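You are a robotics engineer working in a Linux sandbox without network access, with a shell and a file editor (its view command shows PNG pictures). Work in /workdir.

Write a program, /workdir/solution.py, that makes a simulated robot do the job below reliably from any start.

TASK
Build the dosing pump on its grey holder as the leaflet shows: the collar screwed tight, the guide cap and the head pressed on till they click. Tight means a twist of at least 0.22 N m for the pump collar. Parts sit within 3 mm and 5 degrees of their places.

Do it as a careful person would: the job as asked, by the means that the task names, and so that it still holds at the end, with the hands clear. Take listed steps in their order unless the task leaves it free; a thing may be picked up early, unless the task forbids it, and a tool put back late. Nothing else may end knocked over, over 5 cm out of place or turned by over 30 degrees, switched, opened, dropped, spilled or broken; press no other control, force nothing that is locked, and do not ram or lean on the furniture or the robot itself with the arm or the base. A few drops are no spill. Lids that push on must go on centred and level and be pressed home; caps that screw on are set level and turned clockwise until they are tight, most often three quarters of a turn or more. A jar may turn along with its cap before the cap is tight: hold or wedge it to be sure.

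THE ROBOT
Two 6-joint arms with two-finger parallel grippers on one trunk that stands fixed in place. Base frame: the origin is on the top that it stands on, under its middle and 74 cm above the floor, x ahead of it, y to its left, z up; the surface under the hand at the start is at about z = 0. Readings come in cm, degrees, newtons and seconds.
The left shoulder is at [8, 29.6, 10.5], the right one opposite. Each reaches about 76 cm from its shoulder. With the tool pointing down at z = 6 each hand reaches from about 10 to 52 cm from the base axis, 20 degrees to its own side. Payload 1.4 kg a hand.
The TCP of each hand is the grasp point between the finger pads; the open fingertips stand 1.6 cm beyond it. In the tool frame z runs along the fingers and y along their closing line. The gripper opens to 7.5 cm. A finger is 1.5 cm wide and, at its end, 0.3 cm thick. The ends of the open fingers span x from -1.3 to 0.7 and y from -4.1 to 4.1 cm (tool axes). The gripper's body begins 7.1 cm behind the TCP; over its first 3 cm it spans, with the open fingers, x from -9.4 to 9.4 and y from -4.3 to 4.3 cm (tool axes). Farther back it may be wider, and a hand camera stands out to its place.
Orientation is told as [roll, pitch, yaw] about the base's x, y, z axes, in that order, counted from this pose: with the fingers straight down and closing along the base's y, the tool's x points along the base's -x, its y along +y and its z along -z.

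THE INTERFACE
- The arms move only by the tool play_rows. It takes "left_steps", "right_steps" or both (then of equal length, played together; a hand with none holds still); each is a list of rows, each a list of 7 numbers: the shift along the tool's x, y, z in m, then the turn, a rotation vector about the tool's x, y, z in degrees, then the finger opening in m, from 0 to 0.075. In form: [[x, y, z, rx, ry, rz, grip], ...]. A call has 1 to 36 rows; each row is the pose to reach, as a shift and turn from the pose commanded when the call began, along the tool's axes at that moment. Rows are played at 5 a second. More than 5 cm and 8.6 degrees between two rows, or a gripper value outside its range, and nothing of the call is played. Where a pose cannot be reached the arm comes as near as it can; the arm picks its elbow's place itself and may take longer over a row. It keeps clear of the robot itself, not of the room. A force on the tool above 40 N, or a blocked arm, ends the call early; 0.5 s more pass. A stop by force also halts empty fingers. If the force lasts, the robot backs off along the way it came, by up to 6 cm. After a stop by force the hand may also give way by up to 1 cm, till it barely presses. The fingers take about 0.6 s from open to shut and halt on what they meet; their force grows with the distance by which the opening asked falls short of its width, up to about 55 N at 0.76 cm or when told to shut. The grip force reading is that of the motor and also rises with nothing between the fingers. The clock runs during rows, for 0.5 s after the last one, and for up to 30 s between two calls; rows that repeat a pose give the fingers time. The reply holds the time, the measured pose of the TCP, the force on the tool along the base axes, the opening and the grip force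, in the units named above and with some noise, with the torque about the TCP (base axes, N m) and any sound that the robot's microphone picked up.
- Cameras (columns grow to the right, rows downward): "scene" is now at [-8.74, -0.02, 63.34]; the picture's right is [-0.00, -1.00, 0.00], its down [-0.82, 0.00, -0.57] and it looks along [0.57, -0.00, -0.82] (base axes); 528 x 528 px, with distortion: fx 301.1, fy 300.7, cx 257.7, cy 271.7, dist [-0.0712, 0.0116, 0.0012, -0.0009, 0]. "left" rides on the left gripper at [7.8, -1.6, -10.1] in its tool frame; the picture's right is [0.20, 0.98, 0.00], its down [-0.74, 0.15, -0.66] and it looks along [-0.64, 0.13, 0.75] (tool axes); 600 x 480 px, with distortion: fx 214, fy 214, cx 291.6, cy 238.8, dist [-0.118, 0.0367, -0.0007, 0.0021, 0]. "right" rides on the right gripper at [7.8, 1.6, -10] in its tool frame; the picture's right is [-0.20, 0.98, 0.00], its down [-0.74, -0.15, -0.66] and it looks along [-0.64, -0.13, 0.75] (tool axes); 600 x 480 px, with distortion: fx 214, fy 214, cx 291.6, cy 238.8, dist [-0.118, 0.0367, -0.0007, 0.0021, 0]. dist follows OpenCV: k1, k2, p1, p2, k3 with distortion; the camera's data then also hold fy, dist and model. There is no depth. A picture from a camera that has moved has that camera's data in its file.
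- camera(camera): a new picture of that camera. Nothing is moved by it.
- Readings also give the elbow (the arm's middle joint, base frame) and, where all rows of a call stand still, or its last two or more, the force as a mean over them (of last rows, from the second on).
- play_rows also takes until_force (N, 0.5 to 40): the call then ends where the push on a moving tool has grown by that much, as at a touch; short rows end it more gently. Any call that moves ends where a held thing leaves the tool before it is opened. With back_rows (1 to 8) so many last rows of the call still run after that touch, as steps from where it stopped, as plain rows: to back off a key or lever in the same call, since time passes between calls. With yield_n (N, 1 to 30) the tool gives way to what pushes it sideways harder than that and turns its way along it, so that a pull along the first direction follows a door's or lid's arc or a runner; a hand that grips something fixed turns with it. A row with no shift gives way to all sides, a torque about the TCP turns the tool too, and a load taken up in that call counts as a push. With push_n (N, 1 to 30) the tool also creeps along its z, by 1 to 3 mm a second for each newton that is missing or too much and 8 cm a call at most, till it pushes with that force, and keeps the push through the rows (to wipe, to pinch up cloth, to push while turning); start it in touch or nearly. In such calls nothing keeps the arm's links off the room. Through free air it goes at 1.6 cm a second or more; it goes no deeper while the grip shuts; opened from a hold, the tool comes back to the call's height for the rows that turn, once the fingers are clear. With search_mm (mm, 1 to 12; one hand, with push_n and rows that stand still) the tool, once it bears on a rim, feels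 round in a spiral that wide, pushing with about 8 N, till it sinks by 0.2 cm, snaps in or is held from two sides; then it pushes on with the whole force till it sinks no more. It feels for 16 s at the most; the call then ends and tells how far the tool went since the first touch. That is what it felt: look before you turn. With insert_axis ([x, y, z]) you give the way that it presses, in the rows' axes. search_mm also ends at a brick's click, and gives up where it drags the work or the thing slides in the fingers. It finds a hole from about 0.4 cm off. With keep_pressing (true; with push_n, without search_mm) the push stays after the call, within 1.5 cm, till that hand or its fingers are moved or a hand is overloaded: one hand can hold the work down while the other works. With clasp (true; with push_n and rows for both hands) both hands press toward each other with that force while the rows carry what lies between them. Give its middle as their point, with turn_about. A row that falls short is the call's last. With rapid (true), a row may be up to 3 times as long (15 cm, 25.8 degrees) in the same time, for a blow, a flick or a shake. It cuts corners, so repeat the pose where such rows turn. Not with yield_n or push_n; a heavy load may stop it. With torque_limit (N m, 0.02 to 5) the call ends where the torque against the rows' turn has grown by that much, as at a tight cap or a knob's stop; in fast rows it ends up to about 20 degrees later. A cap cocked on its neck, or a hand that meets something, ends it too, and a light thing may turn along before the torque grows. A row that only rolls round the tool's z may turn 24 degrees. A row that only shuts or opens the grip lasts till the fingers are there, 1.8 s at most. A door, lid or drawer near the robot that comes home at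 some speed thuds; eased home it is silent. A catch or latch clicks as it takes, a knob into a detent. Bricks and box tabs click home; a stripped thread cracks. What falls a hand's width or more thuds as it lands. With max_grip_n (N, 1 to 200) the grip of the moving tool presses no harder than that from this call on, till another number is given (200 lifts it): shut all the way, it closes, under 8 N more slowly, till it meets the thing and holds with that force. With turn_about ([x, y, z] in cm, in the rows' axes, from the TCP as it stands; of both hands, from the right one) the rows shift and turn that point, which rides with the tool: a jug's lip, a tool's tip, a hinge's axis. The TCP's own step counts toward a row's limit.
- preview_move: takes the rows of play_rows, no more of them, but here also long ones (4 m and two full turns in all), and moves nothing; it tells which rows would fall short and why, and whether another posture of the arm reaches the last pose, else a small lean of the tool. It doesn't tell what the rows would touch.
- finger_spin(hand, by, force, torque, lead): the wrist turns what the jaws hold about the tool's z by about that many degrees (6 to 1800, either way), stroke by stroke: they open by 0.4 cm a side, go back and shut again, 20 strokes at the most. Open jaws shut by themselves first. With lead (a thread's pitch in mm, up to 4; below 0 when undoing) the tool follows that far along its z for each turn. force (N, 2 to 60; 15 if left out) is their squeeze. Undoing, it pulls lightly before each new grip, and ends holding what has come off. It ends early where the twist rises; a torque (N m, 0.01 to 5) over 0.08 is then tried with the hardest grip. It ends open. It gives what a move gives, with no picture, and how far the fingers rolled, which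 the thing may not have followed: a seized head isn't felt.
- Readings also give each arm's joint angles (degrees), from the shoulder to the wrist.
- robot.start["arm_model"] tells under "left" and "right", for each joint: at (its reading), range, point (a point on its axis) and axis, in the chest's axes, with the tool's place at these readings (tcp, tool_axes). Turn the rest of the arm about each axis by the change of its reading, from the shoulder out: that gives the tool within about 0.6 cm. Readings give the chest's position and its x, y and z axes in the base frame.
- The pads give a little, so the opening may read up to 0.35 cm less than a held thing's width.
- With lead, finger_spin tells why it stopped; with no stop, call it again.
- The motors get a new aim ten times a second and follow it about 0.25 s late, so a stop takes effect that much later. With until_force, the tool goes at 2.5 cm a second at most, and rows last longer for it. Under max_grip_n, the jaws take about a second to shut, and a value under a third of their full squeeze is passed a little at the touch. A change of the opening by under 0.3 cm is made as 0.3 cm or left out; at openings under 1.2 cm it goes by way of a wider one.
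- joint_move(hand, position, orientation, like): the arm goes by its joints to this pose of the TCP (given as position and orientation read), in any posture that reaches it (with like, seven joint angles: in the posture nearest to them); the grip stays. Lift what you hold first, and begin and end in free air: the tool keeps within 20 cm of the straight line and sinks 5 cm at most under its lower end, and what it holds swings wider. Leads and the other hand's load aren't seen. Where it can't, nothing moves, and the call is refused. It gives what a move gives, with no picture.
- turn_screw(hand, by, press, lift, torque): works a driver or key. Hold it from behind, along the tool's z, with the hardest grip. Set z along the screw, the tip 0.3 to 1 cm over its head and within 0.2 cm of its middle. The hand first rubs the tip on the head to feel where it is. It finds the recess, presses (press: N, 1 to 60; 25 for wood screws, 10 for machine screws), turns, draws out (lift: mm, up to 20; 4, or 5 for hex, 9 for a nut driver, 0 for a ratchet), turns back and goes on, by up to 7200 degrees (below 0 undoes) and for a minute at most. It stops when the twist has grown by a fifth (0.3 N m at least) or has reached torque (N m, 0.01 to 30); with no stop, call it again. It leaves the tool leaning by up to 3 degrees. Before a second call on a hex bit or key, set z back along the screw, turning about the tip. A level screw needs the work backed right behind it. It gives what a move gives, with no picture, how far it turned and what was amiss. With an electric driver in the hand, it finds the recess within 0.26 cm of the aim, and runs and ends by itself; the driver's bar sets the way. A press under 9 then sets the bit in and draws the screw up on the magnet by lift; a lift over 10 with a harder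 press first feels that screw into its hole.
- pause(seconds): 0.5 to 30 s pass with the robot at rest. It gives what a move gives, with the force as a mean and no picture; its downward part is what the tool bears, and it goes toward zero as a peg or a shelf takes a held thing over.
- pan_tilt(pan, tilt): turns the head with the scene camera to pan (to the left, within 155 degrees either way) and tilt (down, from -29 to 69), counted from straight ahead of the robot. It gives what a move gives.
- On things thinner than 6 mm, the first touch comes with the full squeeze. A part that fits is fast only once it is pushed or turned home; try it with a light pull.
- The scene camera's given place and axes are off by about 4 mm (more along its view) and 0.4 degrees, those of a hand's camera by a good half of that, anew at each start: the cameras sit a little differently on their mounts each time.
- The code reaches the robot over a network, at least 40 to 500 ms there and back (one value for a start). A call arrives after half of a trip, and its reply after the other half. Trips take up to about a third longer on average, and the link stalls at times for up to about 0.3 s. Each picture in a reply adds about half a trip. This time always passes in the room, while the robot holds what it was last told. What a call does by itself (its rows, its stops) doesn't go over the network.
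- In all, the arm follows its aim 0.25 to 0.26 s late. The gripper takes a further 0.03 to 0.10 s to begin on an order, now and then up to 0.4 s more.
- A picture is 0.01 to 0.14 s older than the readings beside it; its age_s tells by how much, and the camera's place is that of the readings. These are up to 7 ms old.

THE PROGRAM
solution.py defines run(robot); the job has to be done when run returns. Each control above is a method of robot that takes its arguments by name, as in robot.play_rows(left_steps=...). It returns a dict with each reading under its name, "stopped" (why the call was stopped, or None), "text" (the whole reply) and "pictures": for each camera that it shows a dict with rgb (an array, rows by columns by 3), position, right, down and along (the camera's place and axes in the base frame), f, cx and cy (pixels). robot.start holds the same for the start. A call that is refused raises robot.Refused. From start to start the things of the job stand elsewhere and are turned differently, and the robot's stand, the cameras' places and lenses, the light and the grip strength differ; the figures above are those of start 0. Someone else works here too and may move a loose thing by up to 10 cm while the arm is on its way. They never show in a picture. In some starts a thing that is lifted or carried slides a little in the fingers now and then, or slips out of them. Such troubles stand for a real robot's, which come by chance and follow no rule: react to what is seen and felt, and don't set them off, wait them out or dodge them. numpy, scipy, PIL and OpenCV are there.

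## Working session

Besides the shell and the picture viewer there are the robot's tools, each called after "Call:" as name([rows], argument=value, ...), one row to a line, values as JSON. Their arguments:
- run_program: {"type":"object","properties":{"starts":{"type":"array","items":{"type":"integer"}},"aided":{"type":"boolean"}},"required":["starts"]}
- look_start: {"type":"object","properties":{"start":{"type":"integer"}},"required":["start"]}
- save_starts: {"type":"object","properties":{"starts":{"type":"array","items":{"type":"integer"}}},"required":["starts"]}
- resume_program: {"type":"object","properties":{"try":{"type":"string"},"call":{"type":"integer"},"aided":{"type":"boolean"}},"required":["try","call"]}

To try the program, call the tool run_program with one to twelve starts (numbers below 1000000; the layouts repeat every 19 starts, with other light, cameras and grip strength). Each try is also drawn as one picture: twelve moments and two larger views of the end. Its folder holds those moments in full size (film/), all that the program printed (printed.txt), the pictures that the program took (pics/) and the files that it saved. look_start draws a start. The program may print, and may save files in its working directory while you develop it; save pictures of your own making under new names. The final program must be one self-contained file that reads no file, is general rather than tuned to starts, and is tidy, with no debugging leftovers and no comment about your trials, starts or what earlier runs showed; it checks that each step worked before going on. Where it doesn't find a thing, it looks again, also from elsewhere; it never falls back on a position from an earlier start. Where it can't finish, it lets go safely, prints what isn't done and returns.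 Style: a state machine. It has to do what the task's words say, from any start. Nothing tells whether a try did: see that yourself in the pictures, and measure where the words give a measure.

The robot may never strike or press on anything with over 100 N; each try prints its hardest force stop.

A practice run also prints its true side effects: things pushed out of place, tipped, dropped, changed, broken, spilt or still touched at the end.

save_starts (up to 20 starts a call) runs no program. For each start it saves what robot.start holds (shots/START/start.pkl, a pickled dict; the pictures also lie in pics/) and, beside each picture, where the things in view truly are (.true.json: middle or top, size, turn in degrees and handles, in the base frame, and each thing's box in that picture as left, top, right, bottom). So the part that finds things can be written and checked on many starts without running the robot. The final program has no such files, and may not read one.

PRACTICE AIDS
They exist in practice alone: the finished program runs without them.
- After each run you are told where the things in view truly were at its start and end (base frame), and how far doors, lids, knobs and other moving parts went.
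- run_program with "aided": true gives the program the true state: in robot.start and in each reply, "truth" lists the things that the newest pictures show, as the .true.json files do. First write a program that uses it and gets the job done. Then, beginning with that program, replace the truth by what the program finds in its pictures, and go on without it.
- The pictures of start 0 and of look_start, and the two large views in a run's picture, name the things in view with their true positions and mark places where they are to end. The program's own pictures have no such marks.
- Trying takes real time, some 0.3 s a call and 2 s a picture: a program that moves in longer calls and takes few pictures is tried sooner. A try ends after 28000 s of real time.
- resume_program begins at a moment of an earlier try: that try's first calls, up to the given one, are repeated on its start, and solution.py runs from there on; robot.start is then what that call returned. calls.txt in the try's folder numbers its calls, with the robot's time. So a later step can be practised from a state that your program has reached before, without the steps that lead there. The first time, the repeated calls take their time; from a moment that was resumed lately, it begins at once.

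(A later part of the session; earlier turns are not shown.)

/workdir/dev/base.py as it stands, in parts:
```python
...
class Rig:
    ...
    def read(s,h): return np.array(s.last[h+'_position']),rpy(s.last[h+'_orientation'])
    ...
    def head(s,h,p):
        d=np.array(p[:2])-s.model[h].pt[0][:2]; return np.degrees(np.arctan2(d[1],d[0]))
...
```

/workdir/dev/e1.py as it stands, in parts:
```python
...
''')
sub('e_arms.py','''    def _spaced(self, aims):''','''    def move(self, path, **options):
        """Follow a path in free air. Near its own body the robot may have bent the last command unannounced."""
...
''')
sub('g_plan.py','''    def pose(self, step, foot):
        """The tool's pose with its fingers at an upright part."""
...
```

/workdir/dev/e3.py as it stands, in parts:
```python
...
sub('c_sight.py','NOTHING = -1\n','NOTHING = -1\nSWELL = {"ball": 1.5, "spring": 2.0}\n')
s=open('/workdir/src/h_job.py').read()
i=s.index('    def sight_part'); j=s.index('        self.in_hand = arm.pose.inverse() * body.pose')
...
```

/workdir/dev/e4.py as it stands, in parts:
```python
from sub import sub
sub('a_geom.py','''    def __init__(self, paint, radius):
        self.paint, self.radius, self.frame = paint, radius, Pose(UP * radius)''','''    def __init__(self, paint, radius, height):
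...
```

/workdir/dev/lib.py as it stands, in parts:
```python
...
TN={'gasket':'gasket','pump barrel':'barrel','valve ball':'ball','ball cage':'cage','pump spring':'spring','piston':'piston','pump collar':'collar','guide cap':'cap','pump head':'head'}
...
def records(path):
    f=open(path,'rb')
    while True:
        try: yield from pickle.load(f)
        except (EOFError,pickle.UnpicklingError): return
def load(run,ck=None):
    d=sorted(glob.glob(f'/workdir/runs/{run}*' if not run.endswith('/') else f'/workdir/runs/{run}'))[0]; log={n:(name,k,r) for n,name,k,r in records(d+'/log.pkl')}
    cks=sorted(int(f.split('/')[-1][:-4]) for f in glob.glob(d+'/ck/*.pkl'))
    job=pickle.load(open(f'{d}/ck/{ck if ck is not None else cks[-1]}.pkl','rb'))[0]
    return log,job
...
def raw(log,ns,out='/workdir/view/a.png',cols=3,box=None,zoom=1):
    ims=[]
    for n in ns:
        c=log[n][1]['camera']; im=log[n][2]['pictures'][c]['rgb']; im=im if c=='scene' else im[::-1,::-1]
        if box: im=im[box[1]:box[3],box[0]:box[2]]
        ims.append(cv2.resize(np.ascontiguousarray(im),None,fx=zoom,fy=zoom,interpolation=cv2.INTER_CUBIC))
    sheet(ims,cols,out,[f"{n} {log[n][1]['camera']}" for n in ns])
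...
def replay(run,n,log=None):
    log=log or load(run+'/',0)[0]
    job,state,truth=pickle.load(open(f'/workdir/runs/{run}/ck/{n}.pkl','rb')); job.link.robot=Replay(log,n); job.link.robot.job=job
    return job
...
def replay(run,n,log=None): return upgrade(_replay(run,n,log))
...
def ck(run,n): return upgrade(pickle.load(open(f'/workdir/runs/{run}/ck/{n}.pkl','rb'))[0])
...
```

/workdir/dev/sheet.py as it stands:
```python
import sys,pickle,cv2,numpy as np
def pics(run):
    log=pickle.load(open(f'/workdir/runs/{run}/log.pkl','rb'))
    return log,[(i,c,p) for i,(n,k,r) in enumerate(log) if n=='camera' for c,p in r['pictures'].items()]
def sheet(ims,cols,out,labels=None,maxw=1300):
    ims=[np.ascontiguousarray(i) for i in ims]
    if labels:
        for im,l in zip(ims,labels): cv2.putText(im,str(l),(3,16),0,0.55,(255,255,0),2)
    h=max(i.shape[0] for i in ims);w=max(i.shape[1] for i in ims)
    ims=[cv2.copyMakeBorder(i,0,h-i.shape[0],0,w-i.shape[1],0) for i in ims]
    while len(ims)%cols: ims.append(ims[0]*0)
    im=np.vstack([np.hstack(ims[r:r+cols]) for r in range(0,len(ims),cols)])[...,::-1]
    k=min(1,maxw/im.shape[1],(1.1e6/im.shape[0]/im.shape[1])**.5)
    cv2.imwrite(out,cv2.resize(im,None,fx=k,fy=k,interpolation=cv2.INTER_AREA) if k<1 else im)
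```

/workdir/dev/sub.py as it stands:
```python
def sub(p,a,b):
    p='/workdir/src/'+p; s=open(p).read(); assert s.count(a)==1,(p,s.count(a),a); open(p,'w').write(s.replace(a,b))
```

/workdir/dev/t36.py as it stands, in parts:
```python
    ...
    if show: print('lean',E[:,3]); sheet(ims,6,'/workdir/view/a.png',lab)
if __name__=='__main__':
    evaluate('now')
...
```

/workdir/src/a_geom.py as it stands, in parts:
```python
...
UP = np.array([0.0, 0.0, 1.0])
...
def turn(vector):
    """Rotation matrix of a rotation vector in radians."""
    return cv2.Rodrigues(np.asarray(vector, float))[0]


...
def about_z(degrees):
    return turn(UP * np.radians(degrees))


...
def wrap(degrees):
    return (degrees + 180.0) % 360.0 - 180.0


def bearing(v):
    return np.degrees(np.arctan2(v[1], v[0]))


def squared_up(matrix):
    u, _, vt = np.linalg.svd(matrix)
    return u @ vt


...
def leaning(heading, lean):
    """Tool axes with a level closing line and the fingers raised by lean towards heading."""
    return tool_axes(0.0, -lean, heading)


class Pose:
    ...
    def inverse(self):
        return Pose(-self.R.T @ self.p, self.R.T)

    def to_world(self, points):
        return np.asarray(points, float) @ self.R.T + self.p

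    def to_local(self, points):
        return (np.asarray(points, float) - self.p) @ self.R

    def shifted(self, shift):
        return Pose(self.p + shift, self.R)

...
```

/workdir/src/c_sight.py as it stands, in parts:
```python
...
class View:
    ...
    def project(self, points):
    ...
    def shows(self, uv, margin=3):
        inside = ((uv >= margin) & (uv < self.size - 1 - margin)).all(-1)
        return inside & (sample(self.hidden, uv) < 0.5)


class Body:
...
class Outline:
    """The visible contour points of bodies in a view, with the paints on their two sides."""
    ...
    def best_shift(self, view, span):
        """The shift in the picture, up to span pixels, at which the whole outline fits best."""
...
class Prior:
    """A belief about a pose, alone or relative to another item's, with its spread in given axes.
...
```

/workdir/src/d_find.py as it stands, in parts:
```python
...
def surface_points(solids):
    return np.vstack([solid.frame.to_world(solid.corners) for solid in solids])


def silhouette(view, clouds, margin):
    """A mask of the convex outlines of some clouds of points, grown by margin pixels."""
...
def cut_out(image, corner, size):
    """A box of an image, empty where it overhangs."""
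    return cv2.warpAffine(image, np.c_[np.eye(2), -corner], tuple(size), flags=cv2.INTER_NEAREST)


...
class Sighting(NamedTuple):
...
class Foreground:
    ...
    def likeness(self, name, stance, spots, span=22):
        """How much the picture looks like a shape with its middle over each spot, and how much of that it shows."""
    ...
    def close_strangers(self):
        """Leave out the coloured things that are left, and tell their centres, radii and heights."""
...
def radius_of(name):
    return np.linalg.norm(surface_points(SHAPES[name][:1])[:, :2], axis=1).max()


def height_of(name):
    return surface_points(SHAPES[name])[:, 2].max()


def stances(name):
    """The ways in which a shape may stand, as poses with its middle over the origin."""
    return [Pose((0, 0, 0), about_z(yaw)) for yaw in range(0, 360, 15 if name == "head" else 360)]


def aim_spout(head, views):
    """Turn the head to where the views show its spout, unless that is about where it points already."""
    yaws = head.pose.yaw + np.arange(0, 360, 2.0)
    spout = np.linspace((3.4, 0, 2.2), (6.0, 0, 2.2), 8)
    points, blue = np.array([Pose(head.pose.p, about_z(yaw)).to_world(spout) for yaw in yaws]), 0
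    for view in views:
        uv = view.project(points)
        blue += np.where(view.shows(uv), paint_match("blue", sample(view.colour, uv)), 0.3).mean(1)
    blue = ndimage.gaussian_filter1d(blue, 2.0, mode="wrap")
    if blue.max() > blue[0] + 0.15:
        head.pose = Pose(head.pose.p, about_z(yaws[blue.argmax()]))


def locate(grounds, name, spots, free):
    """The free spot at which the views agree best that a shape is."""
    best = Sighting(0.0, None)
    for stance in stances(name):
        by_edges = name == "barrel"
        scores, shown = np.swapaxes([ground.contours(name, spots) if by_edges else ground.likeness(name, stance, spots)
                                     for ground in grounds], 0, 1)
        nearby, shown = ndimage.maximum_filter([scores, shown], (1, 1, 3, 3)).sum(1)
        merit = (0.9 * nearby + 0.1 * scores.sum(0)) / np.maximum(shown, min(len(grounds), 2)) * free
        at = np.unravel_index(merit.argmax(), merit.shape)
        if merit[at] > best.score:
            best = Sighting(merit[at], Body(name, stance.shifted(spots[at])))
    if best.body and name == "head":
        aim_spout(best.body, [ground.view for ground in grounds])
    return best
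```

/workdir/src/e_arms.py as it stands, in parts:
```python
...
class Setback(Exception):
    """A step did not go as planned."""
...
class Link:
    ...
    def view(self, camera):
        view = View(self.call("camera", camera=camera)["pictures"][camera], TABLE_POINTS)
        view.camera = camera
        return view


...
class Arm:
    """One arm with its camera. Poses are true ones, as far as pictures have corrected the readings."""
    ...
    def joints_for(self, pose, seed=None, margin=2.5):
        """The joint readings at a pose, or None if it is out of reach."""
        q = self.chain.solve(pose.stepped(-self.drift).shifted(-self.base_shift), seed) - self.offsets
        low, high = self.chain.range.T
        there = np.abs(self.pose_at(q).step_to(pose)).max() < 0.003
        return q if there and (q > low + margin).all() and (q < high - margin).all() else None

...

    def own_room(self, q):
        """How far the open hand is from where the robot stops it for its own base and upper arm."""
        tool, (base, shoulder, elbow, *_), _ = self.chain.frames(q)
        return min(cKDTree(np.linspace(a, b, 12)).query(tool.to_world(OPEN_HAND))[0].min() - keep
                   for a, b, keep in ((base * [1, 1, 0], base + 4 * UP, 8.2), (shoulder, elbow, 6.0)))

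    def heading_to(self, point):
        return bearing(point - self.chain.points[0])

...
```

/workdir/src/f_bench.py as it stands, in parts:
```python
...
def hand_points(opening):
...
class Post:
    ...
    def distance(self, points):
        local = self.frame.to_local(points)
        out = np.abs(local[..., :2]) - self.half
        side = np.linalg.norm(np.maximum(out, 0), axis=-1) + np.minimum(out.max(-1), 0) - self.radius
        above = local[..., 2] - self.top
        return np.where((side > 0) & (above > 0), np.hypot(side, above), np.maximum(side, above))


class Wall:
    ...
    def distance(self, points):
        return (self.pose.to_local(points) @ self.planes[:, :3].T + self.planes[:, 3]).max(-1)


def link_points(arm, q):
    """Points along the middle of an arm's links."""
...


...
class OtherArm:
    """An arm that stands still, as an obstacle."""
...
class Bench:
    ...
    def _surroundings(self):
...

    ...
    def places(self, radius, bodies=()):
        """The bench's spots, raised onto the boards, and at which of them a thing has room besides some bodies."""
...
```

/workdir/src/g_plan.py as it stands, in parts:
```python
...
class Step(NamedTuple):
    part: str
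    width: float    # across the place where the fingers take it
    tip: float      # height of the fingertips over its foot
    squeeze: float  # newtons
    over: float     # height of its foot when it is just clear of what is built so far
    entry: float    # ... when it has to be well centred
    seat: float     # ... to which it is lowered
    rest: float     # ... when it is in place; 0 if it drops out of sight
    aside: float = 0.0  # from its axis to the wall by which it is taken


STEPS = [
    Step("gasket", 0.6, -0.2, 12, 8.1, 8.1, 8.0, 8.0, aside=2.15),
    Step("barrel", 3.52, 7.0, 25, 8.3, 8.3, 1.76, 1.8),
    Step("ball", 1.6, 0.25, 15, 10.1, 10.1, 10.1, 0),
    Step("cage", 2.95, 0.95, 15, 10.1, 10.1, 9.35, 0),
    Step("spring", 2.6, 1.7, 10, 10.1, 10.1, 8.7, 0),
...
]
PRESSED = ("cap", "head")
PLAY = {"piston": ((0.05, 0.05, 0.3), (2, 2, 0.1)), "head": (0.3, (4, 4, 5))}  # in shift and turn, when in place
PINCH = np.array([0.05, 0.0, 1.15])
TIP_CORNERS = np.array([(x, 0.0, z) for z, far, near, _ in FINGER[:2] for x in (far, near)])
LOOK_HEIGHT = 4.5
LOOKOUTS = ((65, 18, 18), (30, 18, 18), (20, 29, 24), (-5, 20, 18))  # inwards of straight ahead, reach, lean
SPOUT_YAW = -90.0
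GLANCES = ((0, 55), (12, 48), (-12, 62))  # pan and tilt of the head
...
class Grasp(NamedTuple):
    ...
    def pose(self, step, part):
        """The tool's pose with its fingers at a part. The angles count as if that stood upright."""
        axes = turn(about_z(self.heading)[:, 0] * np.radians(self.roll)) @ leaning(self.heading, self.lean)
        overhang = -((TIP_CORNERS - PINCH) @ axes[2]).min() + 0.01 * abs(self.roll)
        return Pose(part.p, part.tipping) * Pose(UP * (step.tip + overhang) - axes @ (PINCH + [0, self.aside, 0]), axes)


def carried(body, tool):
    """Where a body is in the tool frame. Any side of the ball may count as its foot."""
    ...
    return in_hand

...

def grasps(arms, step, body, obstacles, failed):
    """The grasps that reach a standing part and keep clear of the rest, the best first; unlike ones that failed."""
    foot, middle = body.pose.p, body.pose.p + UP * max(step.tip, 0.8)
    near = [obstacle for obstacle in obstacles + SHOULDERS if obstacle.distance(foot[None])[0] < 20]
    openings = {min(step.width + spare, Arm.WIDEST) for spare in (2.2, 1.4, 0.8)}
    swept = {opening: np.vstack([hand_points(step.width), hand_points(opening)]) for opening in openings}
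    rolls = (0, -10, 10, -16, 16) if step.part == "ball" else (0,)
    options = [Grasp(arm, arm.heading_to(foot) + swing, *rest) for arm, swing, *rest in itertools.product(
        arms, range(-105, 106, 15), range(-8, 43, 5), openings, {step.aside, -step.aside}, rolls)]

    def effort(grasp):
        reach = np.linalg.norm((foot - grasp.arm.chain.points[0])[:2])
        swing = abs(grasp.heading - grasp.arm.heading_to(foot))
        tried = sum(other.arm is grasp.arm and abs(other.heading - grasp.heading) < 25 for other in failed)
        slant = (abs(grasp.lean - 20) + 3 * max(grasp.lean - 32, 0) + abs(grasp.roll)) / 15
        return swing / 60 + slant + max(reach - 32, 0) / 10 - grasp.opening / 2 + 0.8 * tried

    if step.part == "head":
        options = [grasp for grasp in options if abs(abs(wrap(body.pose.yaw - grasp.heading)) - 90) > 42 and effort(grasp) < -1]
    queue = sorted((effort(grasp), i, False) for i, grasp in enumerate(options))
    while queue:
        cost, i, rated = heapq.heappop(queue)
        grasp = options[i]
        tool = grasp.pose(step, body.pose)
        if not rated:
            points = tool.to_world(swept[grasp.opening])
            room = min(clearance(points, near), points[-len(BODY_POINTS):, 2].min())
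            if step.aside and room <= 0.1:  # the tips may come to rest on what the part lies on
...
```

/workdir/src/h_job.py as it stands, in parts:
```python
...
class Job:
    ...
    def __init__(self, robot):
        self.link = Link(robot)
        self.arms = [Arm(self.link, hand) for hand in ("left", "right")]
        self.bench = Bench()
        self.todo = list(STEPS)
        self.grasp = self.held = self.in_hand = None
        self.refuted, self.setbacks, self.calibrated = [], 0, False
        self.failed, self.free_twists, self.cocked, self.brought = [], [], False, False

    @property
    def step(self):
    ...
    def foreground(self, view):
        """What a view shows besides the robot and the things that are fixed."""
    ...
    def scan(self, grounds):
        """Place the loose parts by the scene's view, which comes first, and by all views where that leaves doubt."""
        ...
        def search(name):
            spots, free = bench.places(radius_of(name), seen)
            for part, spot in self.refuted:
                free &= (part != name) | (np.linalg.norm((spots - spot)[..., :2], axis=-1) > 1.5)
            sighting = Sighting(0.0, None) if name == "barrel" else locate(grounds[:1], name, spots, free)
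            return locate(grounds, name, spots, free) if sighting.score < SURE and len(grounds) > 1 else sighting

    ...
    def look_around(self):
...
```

```bash
cd /workdir/dev; python - <<'E'
from lib import *
for run,n0 in (('036_start66',181),):
    log={n:(name,k,r) for n,name,k,r in records(f'/workdir/runs/{run}/log.pkl')}
    ns=[n for n in log if n>n0 and log[n][0]=='camera']; print(ns)
    raw(log,[ns[i] for i in (0,1,3,5,6,7)],cols=3)
E
```

```text
[182, 184, 186, 188, 190, 193, 195, 197, 199]
```

View /workdir/view/a.png

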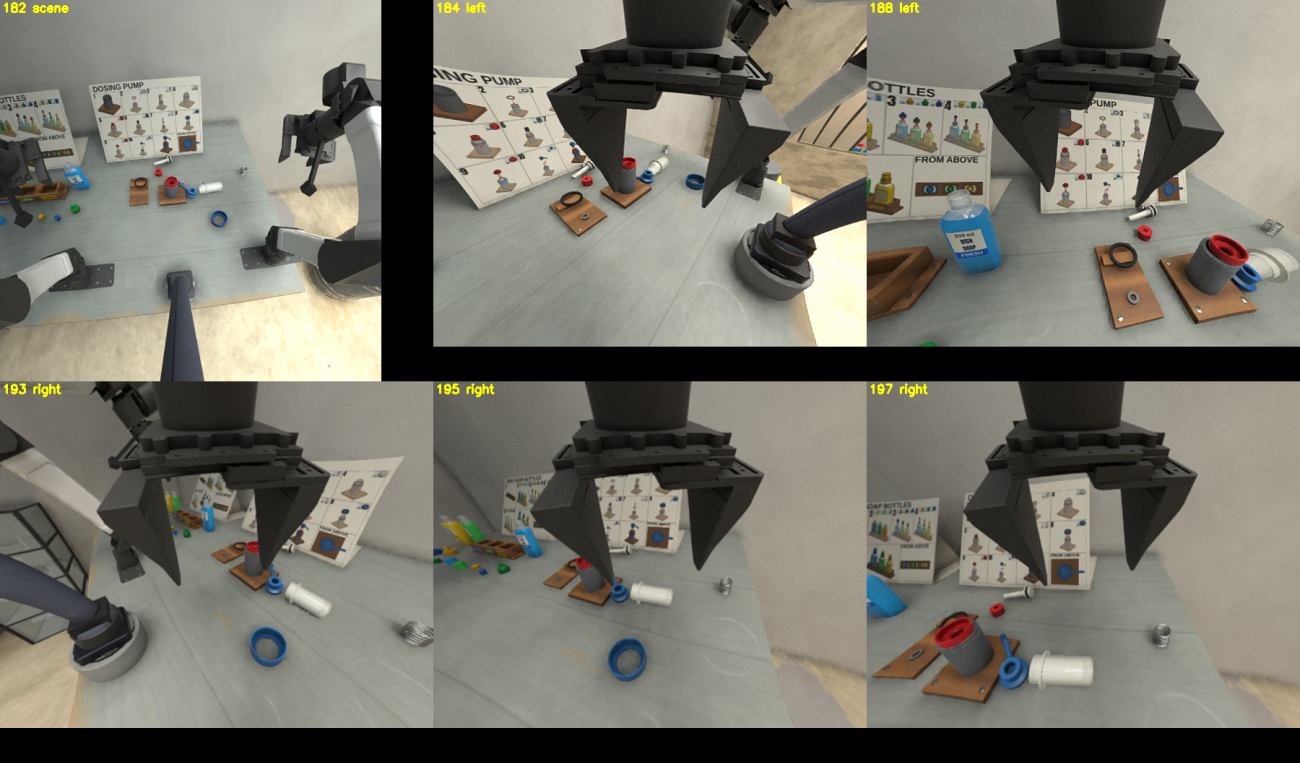

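```bash
cd /workdir/dev; cp -r ../src /workdir/dev/src_v2; cat > /tmp/x.py <<'E'
from sub import sub
sub('d_find.py','''def stances(name):
    """The ways in which a shape may stand, as poses with its middle over the origin."""
    return [Pose((0, 0, 0), about_z(yaw)) for yaw in range(0, 360, 15 if name == "head" else 360)]
''','''def stances(name, tilt):
    """The poses in which a shape may rest at some tilt, with its middle over the origin."""
    tipped = Pose(R=turn([0, np.radians(tilt), 0]))
    if tilt:
        points = tipped.to_world(surface_points(SHAPES[name]))
        tipped.p = -np.array([tipped.R[0, 2] * height_of(name) / 2, 0, points[:, 2].min()])
    return [Pose(R=about_z(yaw)) * tipped for yaw in range(0, 360, 15 if name == "head" or tilt % 180 else 360)]
''')
sub('d_find.py','''def locate(grounds, name, spots, free):
    """The free spot at which the views agree best that a shape is."""
    best = Sighting(0.0, None)
    for stance in stances(name):
        by_edges = name == "barrel"
''','''def locate(grounds, name, spots, free, tilt=0):
    """The free spot at which the views agree best that a shape is, upright or fallen to some tilt."""
    best, by_edges = Sighting(0.0, None), name == "barrel" and not tilt
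    for stance in stances(name, tilt):
''')
sub('d_find.py','''    if best.body and name == "head":
''','''    if best.body and name == "head" and not tilt:
''')
E
PYTHONPATH=. python /tmp/x.py; cat > t40.py <<'E'
from lib import *
import lib,time
TILT=dict(barrel=[84],piston=[97],spring=[90],cage=[89],collar=[180],cap=[180],head=[191])
def grounds_of(run,n):
    job=replay(run,n); got=[]
    job.scan=lambda g:got.extend(g)
    job.travel=lambda *a:None; job.park=lambda *a:None
    try: job.look_around()
    except Setback: pass
    return job,got
if __name__=='__main__':
  for run,n in (('036_start66',181),('036_start67',153),('036_start68',179)):
    job,g=grounds_of(run,n); log=load(run+'/',0)[0]; tr={}
    for k in log:
        for t in log[k][2].get('truth') or []: tr[TN.get(t['name'])]=t
    for name in sys.argv[1:] or TILT:
        spots,free=job.bench.places(radius_of(name)); s=f"{run[-2:]} {name} true {tr[name]['centre']} t{tr[name]['tilt']} |"
        for tilt in [0]+TILT[name]:
            t=time.time(); sc,b=locate(g,name,spots,free,tilt)
            s+=f" t{tilt} {sc:.2f} {b and b.pose.to_world(UP*height_of(name)/2).round(1)} y{b and bearing(b.pose.R[:,2]):.0f} {time.time()-t:.0f}s |"
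        print(s,flush=True)
E
python t40.py
```

```text
66 barrel true [33.2, -14.9, 2.2] t84 | t0 0.32 [31.2 -7.6  4.2] y0 2s | t84 0.58 [ 32.4 -15.6   2.2] y90 104s |
66 piston true [49.5, 2.7, 1.2] t97 | t0 0.52 [48.8  4.8  3.8] y0 4s | t97 0.65 [31.2 39.2  1.1] y60 99s |
66 spring true [40.5, -29.8, 1.5] t0 | t0 0.75 [ 40.  -30.    1.5] y0 2s | t90 0.71 [ 40.4 -30.    1.2] y135 59s |
66 cage true [43.9, 4.7, 0.9] t0 | t0 0.90 [43.2  4.8  0.9] y0 0s | t89 0.86 [42.8  4.8  1.5] y-45 5s |
66 collar true [20.4, -15.5, 1.1] t180 | t0 0.60 [32.8 -7.6  1. ] y0 1s | t180 0.59 [32.8 -7.2  1.1] y0 1s |
66 cap true [32.7, -0.3, 8.2] t180 | t0 0.83 [43.6  4.8  1. ] y0 0s | t180 0.82 [42.8  4.8  1. ] y0 0s |
66 head true [33.8, -5.7, 2.2] t169 | t0 0.72 [31.6 -8.   1.4] y0 23s | t191 0.77 [31.6 -7.6  1.8] y45 23s |
67 barrel true [47.2, -2.6, 2.2] t84 | t0 0.34 [40.   0.4  4.2] y0 1s | t84 0.58 [46.4 -2.4  2.2] y-30 93s |
67 piston true [44.5, -17.8, 1.2] t97 | t0 0.62 [47.6 14.   3.8] y0 4s | t97 0.64 [31.2 39.6  1.1] y60 88s |
67 spring true [17.6, -19.2, 1.5] t0 | t0 0.70 [46.8 12.8  1.5] y0 2s | t90 0.76 [46.8 13.2  1.2] y60 54s |
67 cage true [-381.9, -242.4, -72.5] t90 | t0 0.82 [21.2 -2.4  0.9] y0 0s | t89 0.80 [20.8 -2.   1.5] y-60 4s |
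67 collar true [49.3, -10.4, 1.1] t180 | t0 0.75 [48.  -9.6  1. ] y0 1s | t180 0.75 [47.6 -9.6  1.1] y0 1s |
67 cap true [22.0, -3.4, 1.0] t0 | t0 0.93 [21.6 -2.4  1. ] y0 0s | t180 0.86 [21.2 -2.4  1. ] y0 0s |
Still running in the background as job /tmp/bash_jobs.1000/bc098b887c21 (pid 5027).
```

```bash
kill -- -$(cat /tmp/bash_jobs.1000/bc098b887c21/pid); cd /workdir/dev; cat > t41.py <<'E'
from t40 import *
for run,n in (('036_start66',181),('036_start67',153),('036_start68',179)):
    job,g=grounds_of(run,n); log=load(run+'/',0)[0]; tr={}
    for k in log:
        for t in log[k][2].get('truth') or []: tr[TN.get(t['name'])]=t
    off=job.bench.holder.pose.p-[33,-5*(job.bench.holder.pose.p[1]<-2.5),0]
    for name in ('barrel','piston','collar','head'):
        ground=job.foreground(g[0].view); 
        for o,t in tr.items():
            if o and o!=name and t['centre'][2]>0:
                uv=ground.view.project(np.array(t['centre'])+off); ground.open&=~silhouette(ground.view,[np.array(t['centre'])+off+ALL_AROUND*(4.2 if o in('barrel','piston','head') else 2.9 if o in ('collar','gasket') else 2.)],1)
        if name in PLAIN: ground.close_strangers()
        spots,free=job.bench.places(radius_of(name)); s=f"{run[-2:]} {name} true {(tr[name]['centre']+off).round(1)} t{tr[name]['tilt']} |"
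        for tilt in [0]+TILT[name]:
            t=time.time(); sc,b=locate([ground],name,spots,free,tilt)
            s+=f" t{tilt} {sc:.2f} {b and b.pose.to_world(UP*height_of(name)/2).round(1)} y{b and bearing(b.pose.R[:,2]):.0f} {time.time()-t:.0f}s |"
        print(s,flush=True)
E
python t41.py
```

```text
66 barrel true [ 32.7 -15.    2.2] t84 | t0 0.45 [50.4 -7.6  4.2] y0 0s | t84 0.88 [ 32.4 -14.8   2.2] y-90 7s |
66 piston true [49.   2.6  1.2] t97 | t0 0.67 [49.2  4.8  3.8] y0 0s | t97 0.67 [48.4  4.8  1.1] y105 7s |
66 collar true [ 19.9 -15.6   1.1] t180 | t0 0.50 [49.2 41.2  1. ] y0 0s | t180 0.47 [48.8 41.6  1.1] y0 0s |
66 head true [33.3 -5.8  2.2] t169 | t0 0.73 [31.6 -7.6  1.4] y0 1s | t191 0.78 [32.  -7.2  1.8] y-105 2s |
67 barrel true [46.8 -1.8  2.2] t84 | t0 0.54 [17.6 -1.6  4.2] y0 0s | t84 0.74 [48.  -1.2  2.2] y0 5s |
67 piston true [ 44.1 -17.    1.2] t97 | t0 0.54 [ 46.4 -16.4   3.8] y0 0s | t97 0.65 [50.   9.2  1.1] y-165 5s |
67 collar true [48.9 -9.6  1.1] t180 | t0 0.69 [48.8 -9.6  1. ] y0 0s | t180 0.61 [46.8 -9.6  1.1] y0 0s |
67 head true [ 42.2 -20.3   1.5] t0 | t0 0.63 [ 40.  -20.4   1.4] y0 1s | t191 0.68 [ 39.2 -20.    1.8] y-15 1s |
68 barrel true [29.7  3.1  2.2] t84 | t0 0.41 [26.8 28.   4.2] y0 0s | t84 0.79 [30.   2.8  2.8] y165 8s |
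68 piston true [29.7 14.   3.8] t0 | t0 0.86 [30.  14.   3.8] y0 0s | t97 0.60 [30.4 14.   1.1] y30 7s |
68 collar true [ 50.2 -16.9   1.1] t180 | t0 0.48 [50.  35.6  1. ] y0 0s | t180 0.46 [49.6 36.4  1.1] y0 0s |
68 head true [ 45.8 -25.9   1.5] t0 | t0 0.88 [ 44.8 -28.    1.4] y0 1s | t191 0.82 [ 44.8 -28.    1.8] y75 1s |
```

```bash
cd /workdir/dev; cat > /tmp/w.py <<'E'
from t40 import *
job,g=grounds_of('036_start66',181)
spots,free=job.bench.places(2.84)
near=np.linalg.norm(spots[...,:2]-[19.9,-15.6],axis=-1)<1.5
print(free[near].mean())
ims=[]
for gr in g:
    s=''
    for tilt in (0,180):
        sc,sh=gr.likeness('collar',stances('collar',tilt)[0],spots); s+=f' {sc[near].max():.2f} {sh[near].max():.2f}'
    print(gr.view.camera,s)
    uv=gr.view.project(np.array([19.9,-15.6,1])).astype(int)
    if gr.view.shows(uv[None],30)[0]:
        im=np.clip(gr.view.colour*150*(0.6+0.4*gr.open[...,None]),0,255).astype(np.uint8); ims.append(cv2.resize(cut_out(im,uv-40,(80,80)),None,fx=3,fy=3))
sheet(ims,len(ims),'/workdir/view/a.png')
E
PYTHONPATH=.:$PYTHONPATH python /tmp/w.py
```

```text
0.0
scene  0.71 1.00 0.82 1.00
left  0.80 1.00 0.86 1.00
left  0.81 1.00 0.86 1.00
left  0.00 0.00 0.00 0.00
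left  0.00 0.00 0.00 0.00
right  0.77 1.00 0.90 1.00
right  0.75 1.00 0.86 1.00
right  0.00 0.00 0.00 0.00
right  0.00 0.00 0.00 0.00
```

View /workdir/view/a.png

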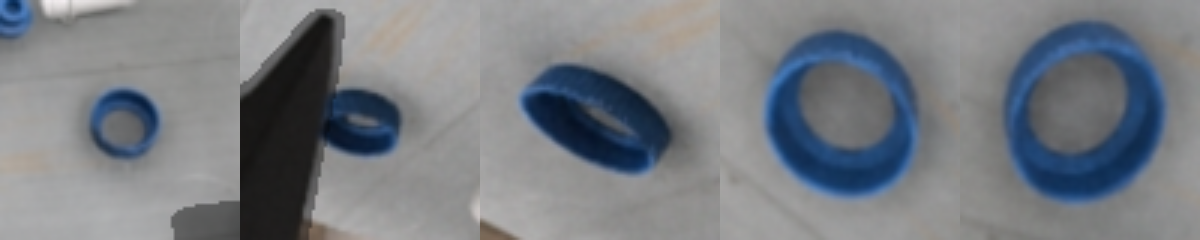

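```bash
cd /workdir/dev; cat > /tmp/x.py <<'E'
from sub import sub
sub('d_find.py','''    yaws = head.pose.yaw + np.arange(0, 360, 2.0)
    spout = np.linspace((3.4, 0, 2.2), (6.0, 0, 2.2), 8)
    points, blue = np.array([Pose(head.pose.p, about_z(yaw)).to_world(spout) for yaw in yaws]), 0
''','''    poses = [head.pose * Pose(R=about_z(yaw)) for yaw in range(0, 360, 2)]
    spout = np.linspace((3.4, 0, 2.2), (6.0, 0, 2.2), 8)
    points, blue = np.array([pose.to_world(spout) for pose in poses]), 0
''')
sub('d_find.py','head.pose = Pose(head.pose.p, about_z(yaws[blue.argmax()]))','head.pose = poses[blue.argmax()]')
sub('d_find.py','name == "head" and not tilt:','name == "head":')
sub('g_plan.py','''    aside: float = 0.0  # from its axis to the wall by which it is taken
''','''    aside: float = 0.0  # from its axis to the wall by which it is taken
    tilt: float = 0.0   # at which it rests if it has fallen
    waist: float = 0.0  # height, along its axis, of the point at which it is then taken
''')
sub('g_plan.py','''PRESSED = ("cap", "head")
''','''FALLEN = {
    "barrel": dict(tilt=84, waist=3.2, width=3.56),
    "spring": dict(tilt=90, waist=0.7),
    "piston": dict(tilt=97, waist=3.0),
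    "collar": dict(tilt=180, waist=0.9),
    "cap": dict(tilt=180, waist=0.55),
    "head": dict(tilt=180, waist=0.9, width=2.68),
}
PRESSED = ("cap", "head")
''')
sub('h_job.py','''            sighting = Sighting(0.0, None) if name == "barrel" else locate(grounds[:1], name, spots, free)
''','''            if self.dropped and name == self.step.part and name in FALLEN and len(grounds) > 1:
                upright, fallen = (locate(grounds, name, spots, free, tilt) for tilt in (0, FALLEN[name]["tilt"]))
                print(name, upright.score, fallen.score)
                return fallen if fallen.score > upright.score else upright
            sighting = Sighting(0.0, None) if name == "barrel" else locate(grounds[:1], name, spots, free)
''')
sub('h_job.py','''self.cocked, self.brought = [], [], False, False
''','''self.cocked, self.brought = [], [], False, False
        self.dropped = False
''')
E
PYTHONPATH=. python /tmp/x.py; cat >> lib.py <<'E'
_upgrade2=upgrade
def upgrade(job):
    if not hasattr(job,'dropped'): job.dropped=False
    return _upgrade2(job)
E
cat > t41.py <<'E'
from t40 import *
for run,n in (('036_start66',181),('036_start67',153),('036_start68',179))[int(sys.argv[1]):int(sys.argv[2])]:
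    log=load(run+'/',0)[0]; tr={}
    for k in log:
        for t in log[k][2].get('truth') or []: tr[TN.get(t['name'])]=t
    for name in sys.argv[3:]:
        job,g=grounds_of(run,n); del job.scan
        off=job.bench.holder.pose.p-[33,-5*(job.bench.holder.pose.p[1]<-2.5),0]
        job.todo=[s for s in STEPS if s.part==name]+[s for s in STEPS if s.part!=name]; job.dropped=True; job.bench.loose.pop(name,None)
        t=time.time(); job.scan(g); b=job.bench.loose.get(name)
        print(f"{run[-2:]} {name} true {(tr[name]['centre']+off).round(1)} t{tr[name]['tilt']} | {b and b.pose.to_world(UP*height_of(name)/2).round(1)} t{b and round(b.pose.tilt)} y{b and round(bearing(b.pose.R[:,2]))} {time.time()-t:.0f}s",flush=True)
E
(python t41.py 0 3 collar cap spring > /tmp/a.txt 2>&1 &  python t41.py 0 3 barrel > /tmp/b.txt 2>&1; wait); cat /tmp/a.txt /tmp/b.txt
```

```text
collar 0.76457566 0.8578614
66 collar true [ 19.9 -15.6   1.1] t180 | [ 19.6 -15.6   1.1] t180 y0 42s
cap 0.8284411 0.816805
cap 0.09419638 0.10931333
cap 0.08175589 0.07730613
66 cap true [32.2 -0.4  8.2] t180 | None tNone yNone 43s
spring 0.74596846 0.7089148
66 spring true [ 40.  -29.9   1.5] t0 | [ 40.  -30.    1.5] t0 y0 105s
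collar 0.7517296 0.75132895
67 collar true [48.9 -9.6  1.1] t180 | [48.  -9.6  1. ] t0 y0 37s
cap 0.93315107 0.85542107
67 cap true [21.6 -2.6  1. ] t0 | [21.6 -2.4  1. ] t0 y0 36s
spring 0.7025118 0.73949766
67 spring true [ 17.2 -18.4   1.5] t0 | [46.8 12.4  1.2] t90 y135 101s
collar 0.75482243 0.7463265
collar 0.72878695 0.71458006
68 collar true [ 50.2 -16.9   1.1] t180 | [ 49.6 -16.4   1. ] t0 y0 13s
cap 0.9136067 0.86974424
68 cap true [ 26.4 -18.3   1. ] t0 | [ 26.4 -18.4   1. ] t0 y0 14s
spring 0.70007557 0.7143307
spring 0.70025474 0.687855
68 spring true [41.   1.6  1.5] t0 | [41.2  2.   1.5] t0 y0 150s
barrel 0.35869831642745503 0.6433364
66 barrel true [ 32.7 -15.    2.2] t84 | [ 32.4 -15.2   2.2] t84 y90 147s
barrel 0.44708635528737084 0.6071974
67 barrel true [46.8 -1.8  2.2] t84 | [46.4 -2.8  2.2] t84 y-30 135s
barrel 0.368830742488216 0.77871007
68 barrel true [29.7  3.1  2.2] t84 | [30.   2.4  2.2] t84 y-15 114s
```

```bash
cd /workdir/dev; cat > /tmp/x.py <<'E'
from sub import sub
# geometry
sub('a_geom.py','''def squared_up(matrix):''','''def angle_between(a, b):
    """By how many degrees two sets of axes differ."""
    return np.degrees(np.arccos(np.clip((np.sum(a * b) - 1) / 2, -1, 1)))


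def squared_up(matrix):''')
# finding
sub('d_find.py','''def locate(grounds, name''','''def best_stance(view, body, tilts):
    """Of the ways in which a shape may rest where a body is, the one whose outline fits a close picture best."""
    middle, sightings = body.pose.to_world(UP * height_of(body.name) / 2), []
    floor = surface_height(body)
    for stance in itertools.chain(*(stances(body.name, tilt) for tilt in tilts)):
        guess = Body(body.name, stance.shifted(np.r_[middle[:2], floor]))
        shifts = {(view, guess): Outline(view, [guess]).best_shift(view, 24)}
        prior = Prior(guess, guess.pose, (1.5, 1.5, 0.2), (2, 2, 10), pivot=guess.pose.to_local(middle))
        share, count = fit([view], [guess], [prior], (7, 5, 3, 2, 2), shifts)[view, guess]
        sightings.append(Sighting(share * count / (count + 8), guess))
    return max(sightings, key=lambda sighting: sighting.score)


def locate(grounds, name'''.replace("surface_height(body)","np.vstack(body.clouds)[:, 2].min()"))
# plan
sub('g_plan.py','''    waist: float = 0.0  # height, along its axis, of the point at which it is then taken
''','''    waist: float = 0.0  # how far along its axis it is then taken; tip counts from there

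    def frame(self, part):
        """The frame in which a grasp of the part, at some pose, is told."""
        return Pose(part.to_world(UP * self.waist)) if self.tilt else Pose(part.p, part.tipping)
''')
sub('g_plan.py','''FALLEN = {
    "barrel": dict(tilt=84, waist=3.2, width=3.56),
    "spring": dict(tilt=90, waist=0.7),
    "piston": dict(tilt=97, waist=3.0),
    "collar": dict(tilt=180, waist=0.9),
    "cap": dict(tilt=180, waist=0.55),
    "head": dict(tilt=180, waist=0.9, width=2.68),
}
''','''UPRIGHT = {step.part: step for step in STEPS}
FALLEN = {part: UPRIGHT[part]._replace(tip=-0.5, tilt=tilt, waist=waist, width=width) for part, tilt, waist, width in (
    ("barrel", 84, 3.2, 3.56), ("piston", 97, 3.3, 1.3), ("collar", 180, 0.85, 5.68), ("cap", 180, 0.5, 4.2),
    ("head", 180, 0.85, 2.68))}
''')
sub('g_plan.py','''        """The tool's pose with its fingers at a part. The angles count as if that stood upright."""''','''        """The tool's pose with its fingers at a part."""''')
sub('g_plan.py','''        return Pose(part.p, part.tipping) * Pose(UP *''','''        return step.frame(part) * Pose(UP *''')
sub('g_plan.py','''    """The grasps that reach a standing part and keep clear of the rest, the best first; unlike ones that failed."""
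    foot, middle = body.pose.p, body.pose.p + UP * max(step.tip, 0.8)
''','''    """The grasps that reach a part and keep clear of the rest, the best first; unlike ones that failed."""
    foot = step.frame(body.pose).p
    middle = foot + UP * max(step.tip, 0.8)
''')
sub('g_plan.py','''    options = [Grasp(arm, arm.heading_to(foot) + swing, *rest) for arm, swing, *rest in itertools.product(
        arms, range(-105, 106, 15), range(-8, 43, 5), openings, {step.aside, -step.aside}, rolls)]
''','''    options = []
    for arm in arms:
        radial = arm.heading_to(foot)
        along = wrap(bearing(body.pose.R[:, 2]) - radial + np.array([0, 180]))
        options += [Grasp(arm, radial + swing, *rest) for swing, *rest in itertools.product(
            along if step.tilt % 180 else range(-105, 106, 15), range(-8, 43, 5), openings,
            {step.aside, -step.aside}, rolls)]
''')
sub('g_plan.py','''    if step.part == "head":
        options = [grasp for grasp in options if abs(abs(wrap(body.pose.yaw - grasp.heading)) - 90) > 42 and effort(grasp) < -1]
''','''    if step.part == "head" and not step.tilt:
        options = [grasp for grasp in options if spares_spout(body.pose.yaw - grasp.heading) and effort(grasp) < -1]
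''')
sub('g_plan.py','''def grasps(arms''','''def spares_spout(angle):
    """Whether the fingers keep off the head's spout when it points so far aside of the hand's heading."""
    return abs(abs(wrap(angle)) - 90) > 42


def grasps(arms''')
s=open('/workdir/src/g_plan.py').read()+'''

def meeting(giver, in_hand, taker, step):
    """A pose in the air at which one hand holds a part out, and the grasp with which the other takes it there."""
    held = cKDTree(in_hand.to_local(hand_points(giver.opening + 1.0)))
    opening, options = min(step.width + 1.8, Arm.WIDEST), []
    points = np.vstack([hand_points(step.width), hand_points(opening)])
    easy = [leaning(arm.heading_to(MEETING), 55) for arm in (giver, taker)]
    for heading, lean in itertools.product(range(0, 360, 15), (15, 25)):
        hold = Grasp(taker, heading, lean, opening).pose(step, Pose())
        room = held.query(hold.to_world(points))[0].min()
        if room > 1.0 and (step.part != "head" or spares_spout(heading)):
            for azimuth, tilt, spin in itertools.product(range(0, 360, 20), range(20, 121, 20), range(0, 360, 20)):
                axes = turn(about_z(azimuth)[:, 1] * np.radians(tilt)) @ about_z(spin)
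                strain = max(angle_between(axes @ in_hand.R.T, easy[0]), angle_between(axes @ hold.R, easy[1]))
                options.append((strain - 20 * min(room, 2.0), Grasp(taker, heading + spin, lean, opening), axes))
    for _, grasp, axes in sorted(options, key=lambda option: option[0])[:2000]:
        part = Pose(MEETING - axes @ UP * step.tip, axes)
        postures = [giver.joints_for(part * in_hand.inverse(), margin=8.0)] + [
            taker.joints_for(grasp.pose(step, part * Pose(UP * gap)), margin=8.0) for gap in (0, LOOK_HEIGHT)]
        if all(q is not None for q in postures):
            return part, grasp
    raise Setback("the hands cannot meet")
'''
open('/workdir/src/g_plan.py','w').write(s)
sub('g_plan.py','''LOOK_HEIGHT = 4.5
''','''LOOK_HEIGHT = 4.5
MEETING = np.array([30.0, 0.0, 28.0])
''')
# job
sub('h_job.py','''                upright, fallen = (locate(grounds, name, spots, free, tilt) for tilt in (0, FALLEN[name]["tilt"]))
                print(name, upright.score, fallen.score)
                return fallen if fallen.score > upright.score else upright
''','''                return max((locate(grounds, name, spots, free, tilt) for tilt in (0, FALLEN[name].tilt)),
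                           key=lambda sighting: sighting.score)
''')
sub('h_job.py','''            if self.dropped and name == self.step.part and name in FALLEN and len(grounds) > 1:''','''            if self.dropped and name == self.step.part and len(grounds) > 1:''')
E
PYTHONPATH=. python /tmp/x.py; cat > t42.py <<'E'
from lib import *
import time
job=ck('036_start66',181)
for name,step in FALLEN.items():
  for yaw in (0,100,200):
    body=Body(name,(Pose(R=about_z(yaw))*stances(name,step.tilt)[0]).shifted([30,-18 if yaw!=100 else 18,0]))
    t=time.time(); g=next(grasps(job.arms,step,body,job.bench._surroundings(),[])); tool=g.pose(step,body.pose); ih=carried(body,tool)
    job.link.reading[g.arm.hand+'_opening']=step.width
    taker=[a for a in job.arms if a is not g.arm][0]
    try: part,g2=meeting(g.arm,ih,taker,UPRIGHT[name])
    except Setback as e: print(name,yaw,e); continue
    qa=g.arm.joints_for(part*ih.inverse()); tb=g2.pose(UPRIGHT[name],part); qb=taker.joints_for(tb)
    print(name,yaw,g.arm.hand,np.array(g[1:4]).round(),'axis',part.R[:,2],'qa',qa.round(),'qb',qb.round(),g2.lean,f'room {OtherArm(g.arm,qa).distance(tb.to_world(hand_points(g2.opening))).min():.1f} {OtherArm(g.arm,qa).distance(link_points(taker,qb)).min():.1f} {time.time()-t:.0f}s')
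print(job.arms[0].chain.range.T)
E
python t42.py
```

```text
barrel 0 right [ 0. 22.  6.] axis [0.11 0.63 0.77] qa [ 46. -27. 120.  18.  78. -20.] qb [32. -6. 89. 44. 46. -3.] 25 room 1.2 15.8 4s
barrel 100 the hands cannot meet
barrel 200 the hands cannot meet
piston 0 right [ 0. 22.  4.] axis [0.11 0.63 0.77] qa [ 44. -31. 130.  -1.  72. -17.] qb [ 34.   4.  72.  63.  47. -10.] 15 room 0.5 16.3 3s
piston 100 left [-80.  22.   4.] axis [-0.98  0.    0.17] qa [32. 11. 64. 71. 60. 47.] qb [ 80.  -7. 135. -60. 152. -59.] 25 room 0.7 8.6 1s
piston 200 right [20. 22.  4.] axis [-0.98  0.    0.17] qa [33. 13. 63. 73. 63. 48.] qb [ 79.  -9. 137. -62. 149. -61.] 25 room 0.7 8.9 1s
collar 0 right [27. 22.  8.] axis [-0.49  0.85 -0.17] qa [ 23.   4. 121. -54.  12.  68.] qb [ 43. -22. 158. -75.  65. -19.] 15 room 2.2 14.5 2s
collar 100 left [-27.  22.   8.] axis [-0.49 -0.85 -0.17] qa [ 22.  -2. 116. -14.  11.  56.] qb [ 44. -20. 157. -74.  77.  11.] 15 room 1.8 13.6 3s
collar 200 right [27. 22.  8.] axis [-0.49  0.85 -0.17] qa [ 23.   4. 121. -54.  12.  68.] qb [ 42. -23. 158. -74.  64. -24.] 15 room 2.5 14.5 2s
cap 0 right [27. 22.  6.] axis [-0.49  0.85 -0.17] qa [ 24.   4. 121. -54.  12.  68.] qb [ 43. -22. 158. -75.  65. -19.] 15 room 1.4 14.4 2s
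cap 100 left [-27.  22.   6.] axis [-0.49 -0.85 -0.17] qa [ 23.  -2. 116. -15.  11.  56.] qb [ 44. -20. 157. -75.  73.  -4.] 15 room 1.5 13.5 2s
cap 200 right [27. 22.  6.] axis [-0.49  0.85 -0.17] qa [ 24.   4. 121. -54.  12.  68.] qb [ 42. -23. 158. -74.  64. -24.] 15 room 1.5 14.4 2s
head 0 right [27. 22.  5.] axis [-0.49  0.85 -0.17] qa [ 23.  -0. 114. -12.  14.  57.] qb [ 42. -23. 158. -73.  63. -29.] 15 room 1.1 15.0 1s
head 100 left [-27.  22.   5.] axis [-0.49 -0.85 -0.17] qa [ 21.  -2. 115. -13.  10.  55.] qb [ 44. -20. 157. -75.  73.  -4.] 15 room 1.4 14.1 1s
head 200 right [27. 22.  5.] axis [-0.17  0.97 -0.17] qa [ 24.  -3. 134. -76.  22.  43.] qb [ 35. -17. 157. -74.  67.  76.] 25 room 0.7 14.8 0s
[[-148.  -88.    2.  -88.    2. -118.]
 [ 173.  118.  175.   88.  178.  118.]]
```

```bash
cd /workdir/dev; cat > /tmp/x.py <<'E'
s=open('/workdir/src/g_plan.py').read()
s=s[:s.index('def meeting(')]+'''def meeting(giver, in_hand, taker, step):
    """The pose in which one hand holds a part out, and the grasp, in the part's frame, with which the other takes it."""
    held = cKDTree(in_hand.to_local(hand_points(giver.opening + 1.0)))
    opening, ways, options = min(step.width + 1.8, Arm.WIDEST), [], []
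    points = np.vstack([hand_points(step.width), hand_points(opening)])
    for grasp in (Grasp(taker, heading, lean, opening) for heading in range(0, 360, 15) for lean in (12, 25)):
        room = held.query(grasp.pose(step, Pose()).to_world(points))[0].min()
        if room > 0.9 and (step.part != "head" or spares_spout(grasp.heading)):
            ways.append((min(room, 2.0), grasp))
    for swing, lean, roll in itertools.product(range(-60, 61, 20), range(0, 106, 15), range(-90, 91, 30)):
        tool = Pose(MEETING, leaning(giver.heading_to(MEETING) + swing, lean) @ about_z(roll))
        ease = min(giver.leeway(tool), 20.0)
        for room, grasp in ways if ease else ():
            leeway = min(ease, taker.leeway(tool * in_hand * grasp.pose(step, Pose(UP * LOOK_HEIGHT / 2))))
            options.append((leeway * room, tool, grasp))
    merit, tool, grasp = max(options, key=lambda option: option[0], default=(0, None, None))
    if not merit:
        raise Setback("the hands cannot meet")
    return tool, grasp
'''
open('/workdir/src/g_plan.py','w').write(s)
from sub import sub
sub('a_geom.py','''def angle_between(a, b):
    """By how many degrees two sets of axes differ."""
    return np.degrees(np.arccos(np.clip((np.sum(a * b) - 1) / 2, -1, 1)))


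''','')
sub('e_arms.py','''    def own_room(self, q):''','''    def leeway(self, pose):
        """How far, at a pose, all joints stay from their limits; 0 if that is too little."""
        q = self.joints_for(pose, margin=8.0)
        return 0.0 if q is None else np.abs(self.chain.range.T - q).min()

    def own_room(self, q):''')
E
PYTHONPATH=. python /tmp/x.py; cat > t42.py <<'E'
from lib import *
import time
job=ck('036_start66',181)
for name,step in FALLEN.items():
  for yaw in (0,100,200) if step.tilt<180 else (0,):
    body=Body(name,(Pose(R=about_z(yaw))*stances(name,step.tilt)[0]).shifted([30,-18 if yaw!=100 else 18,0]))
    t=time.time(); g=next(grasps(job.arms,step,body,job.bench._surroundings(),[])); tool=g.pose(step,body.pose); ih=carried(body,tool)
    job.link.reading[g.arm.hand+'_opening']=step.width
    taker=[a for a in job.arms if a is not g.arm][0]
    held=cKDTree(ih.to_local(hand_points(step.width+1))); U=UPRIGHT[name]; op=min(U.width+1.8,7.5); pts=np.vstack([hand_points(U.width),hand_points(op)])
    if step.tilt<180: print('   ',np.array([held.query(Grasp(taker,h,12,op).pose(U,Pose()).to_world(pts))[0].min() for h in range(0,360,30)]).round(1))
    try: tool,g2=meeting(g.arm,ih,taker,UPRIGHT[name])
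    except Setback as e: print(name,yaw,e); continue
    part=tool*ih; qa=g.arm.joints_for(tool); tb=part*g2.pose(UPRIGHT[name],Pose()); qb=taker.joints_for(tb)
    print(name,yaw,g.arm.hand,np.array(g[1:4]).round(),'axis',part.R[:,2],'qa',qa.round(),'qb',qb.round(),g2[1:3],f'room {OtherArm(g.arm,qa).distance(tb.to_world(hand_points(g2.opening))).min():.1f} {OtherArm(g.arm,qa).distance(link_points(taker,qb)).min():.1f} {time.time()-t:.0f}s')
E
python t42.py
```

```text
    [3.  2.5 2.4 2.8 2.4 2.6 3.1 2.6 2.4 2.8 2.4 2.5]
barrel 0 right [ 0. 22.  6.] axis [0.22 0.89 0.39] qa [ 76.  -3. 103.  20. 151. -33.] qb [17.  3. 86. 55. 26. 37.] (345, 12) room 1.7 16.0 36s
    [0.5 0.3 0.2 0.1 0.1 0.3 0.3 0.3 0.1 0.1 0.2 0.3]
barrel 100 the hands cannot meet
    [0.5 0.3 0.2 0.1 0.1 0.3 0.3 0.3 0.1 0.1 0.2 0.3]
barrel 200 the hands cannot meet
    [1.6 1.5 1.5 1.6 1.5 1.5 1.7 1.5 1.5 1.6 1.5 1.5]
piston 0 right [ 0. 22.  4.] axis [-0.23  0.93  0.3 ] qa [ 61. -24. 123.   4. 100. -58.] qb [ 26. -28. 124.  12.  28. -80.] (180, 12) room 0.8 15.5 37s
    [0.9 0.4 0.7 1.4 0.4 0.3 0.5 0.3 0.4 1.4 0.7 0.4]
piston 100 left [-80.  22.   4.] axis [-0.97 -0.14  0.18] qa [35. -2. 85. 54. 62. 61.] qb [ 81. -19. 142. -47. 145. -56.] (180, 25) room 0.7 8.5 14s
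    [0.9 0.4 0.7 1.4 0.4 0.3 0.5 0.3 0.4 1.4 0.7 0.4]
piston 200 right [20. 22.  4.] axis [-0.72  0.7   0.07] qa [ 55. -27. 129.   3. 113.  96.] qb [ 44. -41. 150. -25.  63. -76.] (180, 25) room 0.7 9.2 12s
collar 0 right [27. 22.  8.] axis [0.34 0.94 0.06] qa [ 42. -21. 150. -57.  81.  61.] qb [ 20.  -2. 102.  43.  25.  85.] (240, 25) room 2.6 14.3 17s
cap 0 right [27. 22.  6.] axis [0.34 0.94 0.06] qa [ 42. -21. 150. -57.  81.  61.] qb [ 20.  -2. 102.  42.  25.  85.] (240, 25) room 1.7 14.2 14s
head 0 right [27. 22.  5.] axis [ 0.14  0.99 -0.07] qa [ 33. -15. 144. -59.  54.  40.] qb [ 21. -18. 140. -34.  35.  98.] (225, 25) room 1.1 14.8 5s
```

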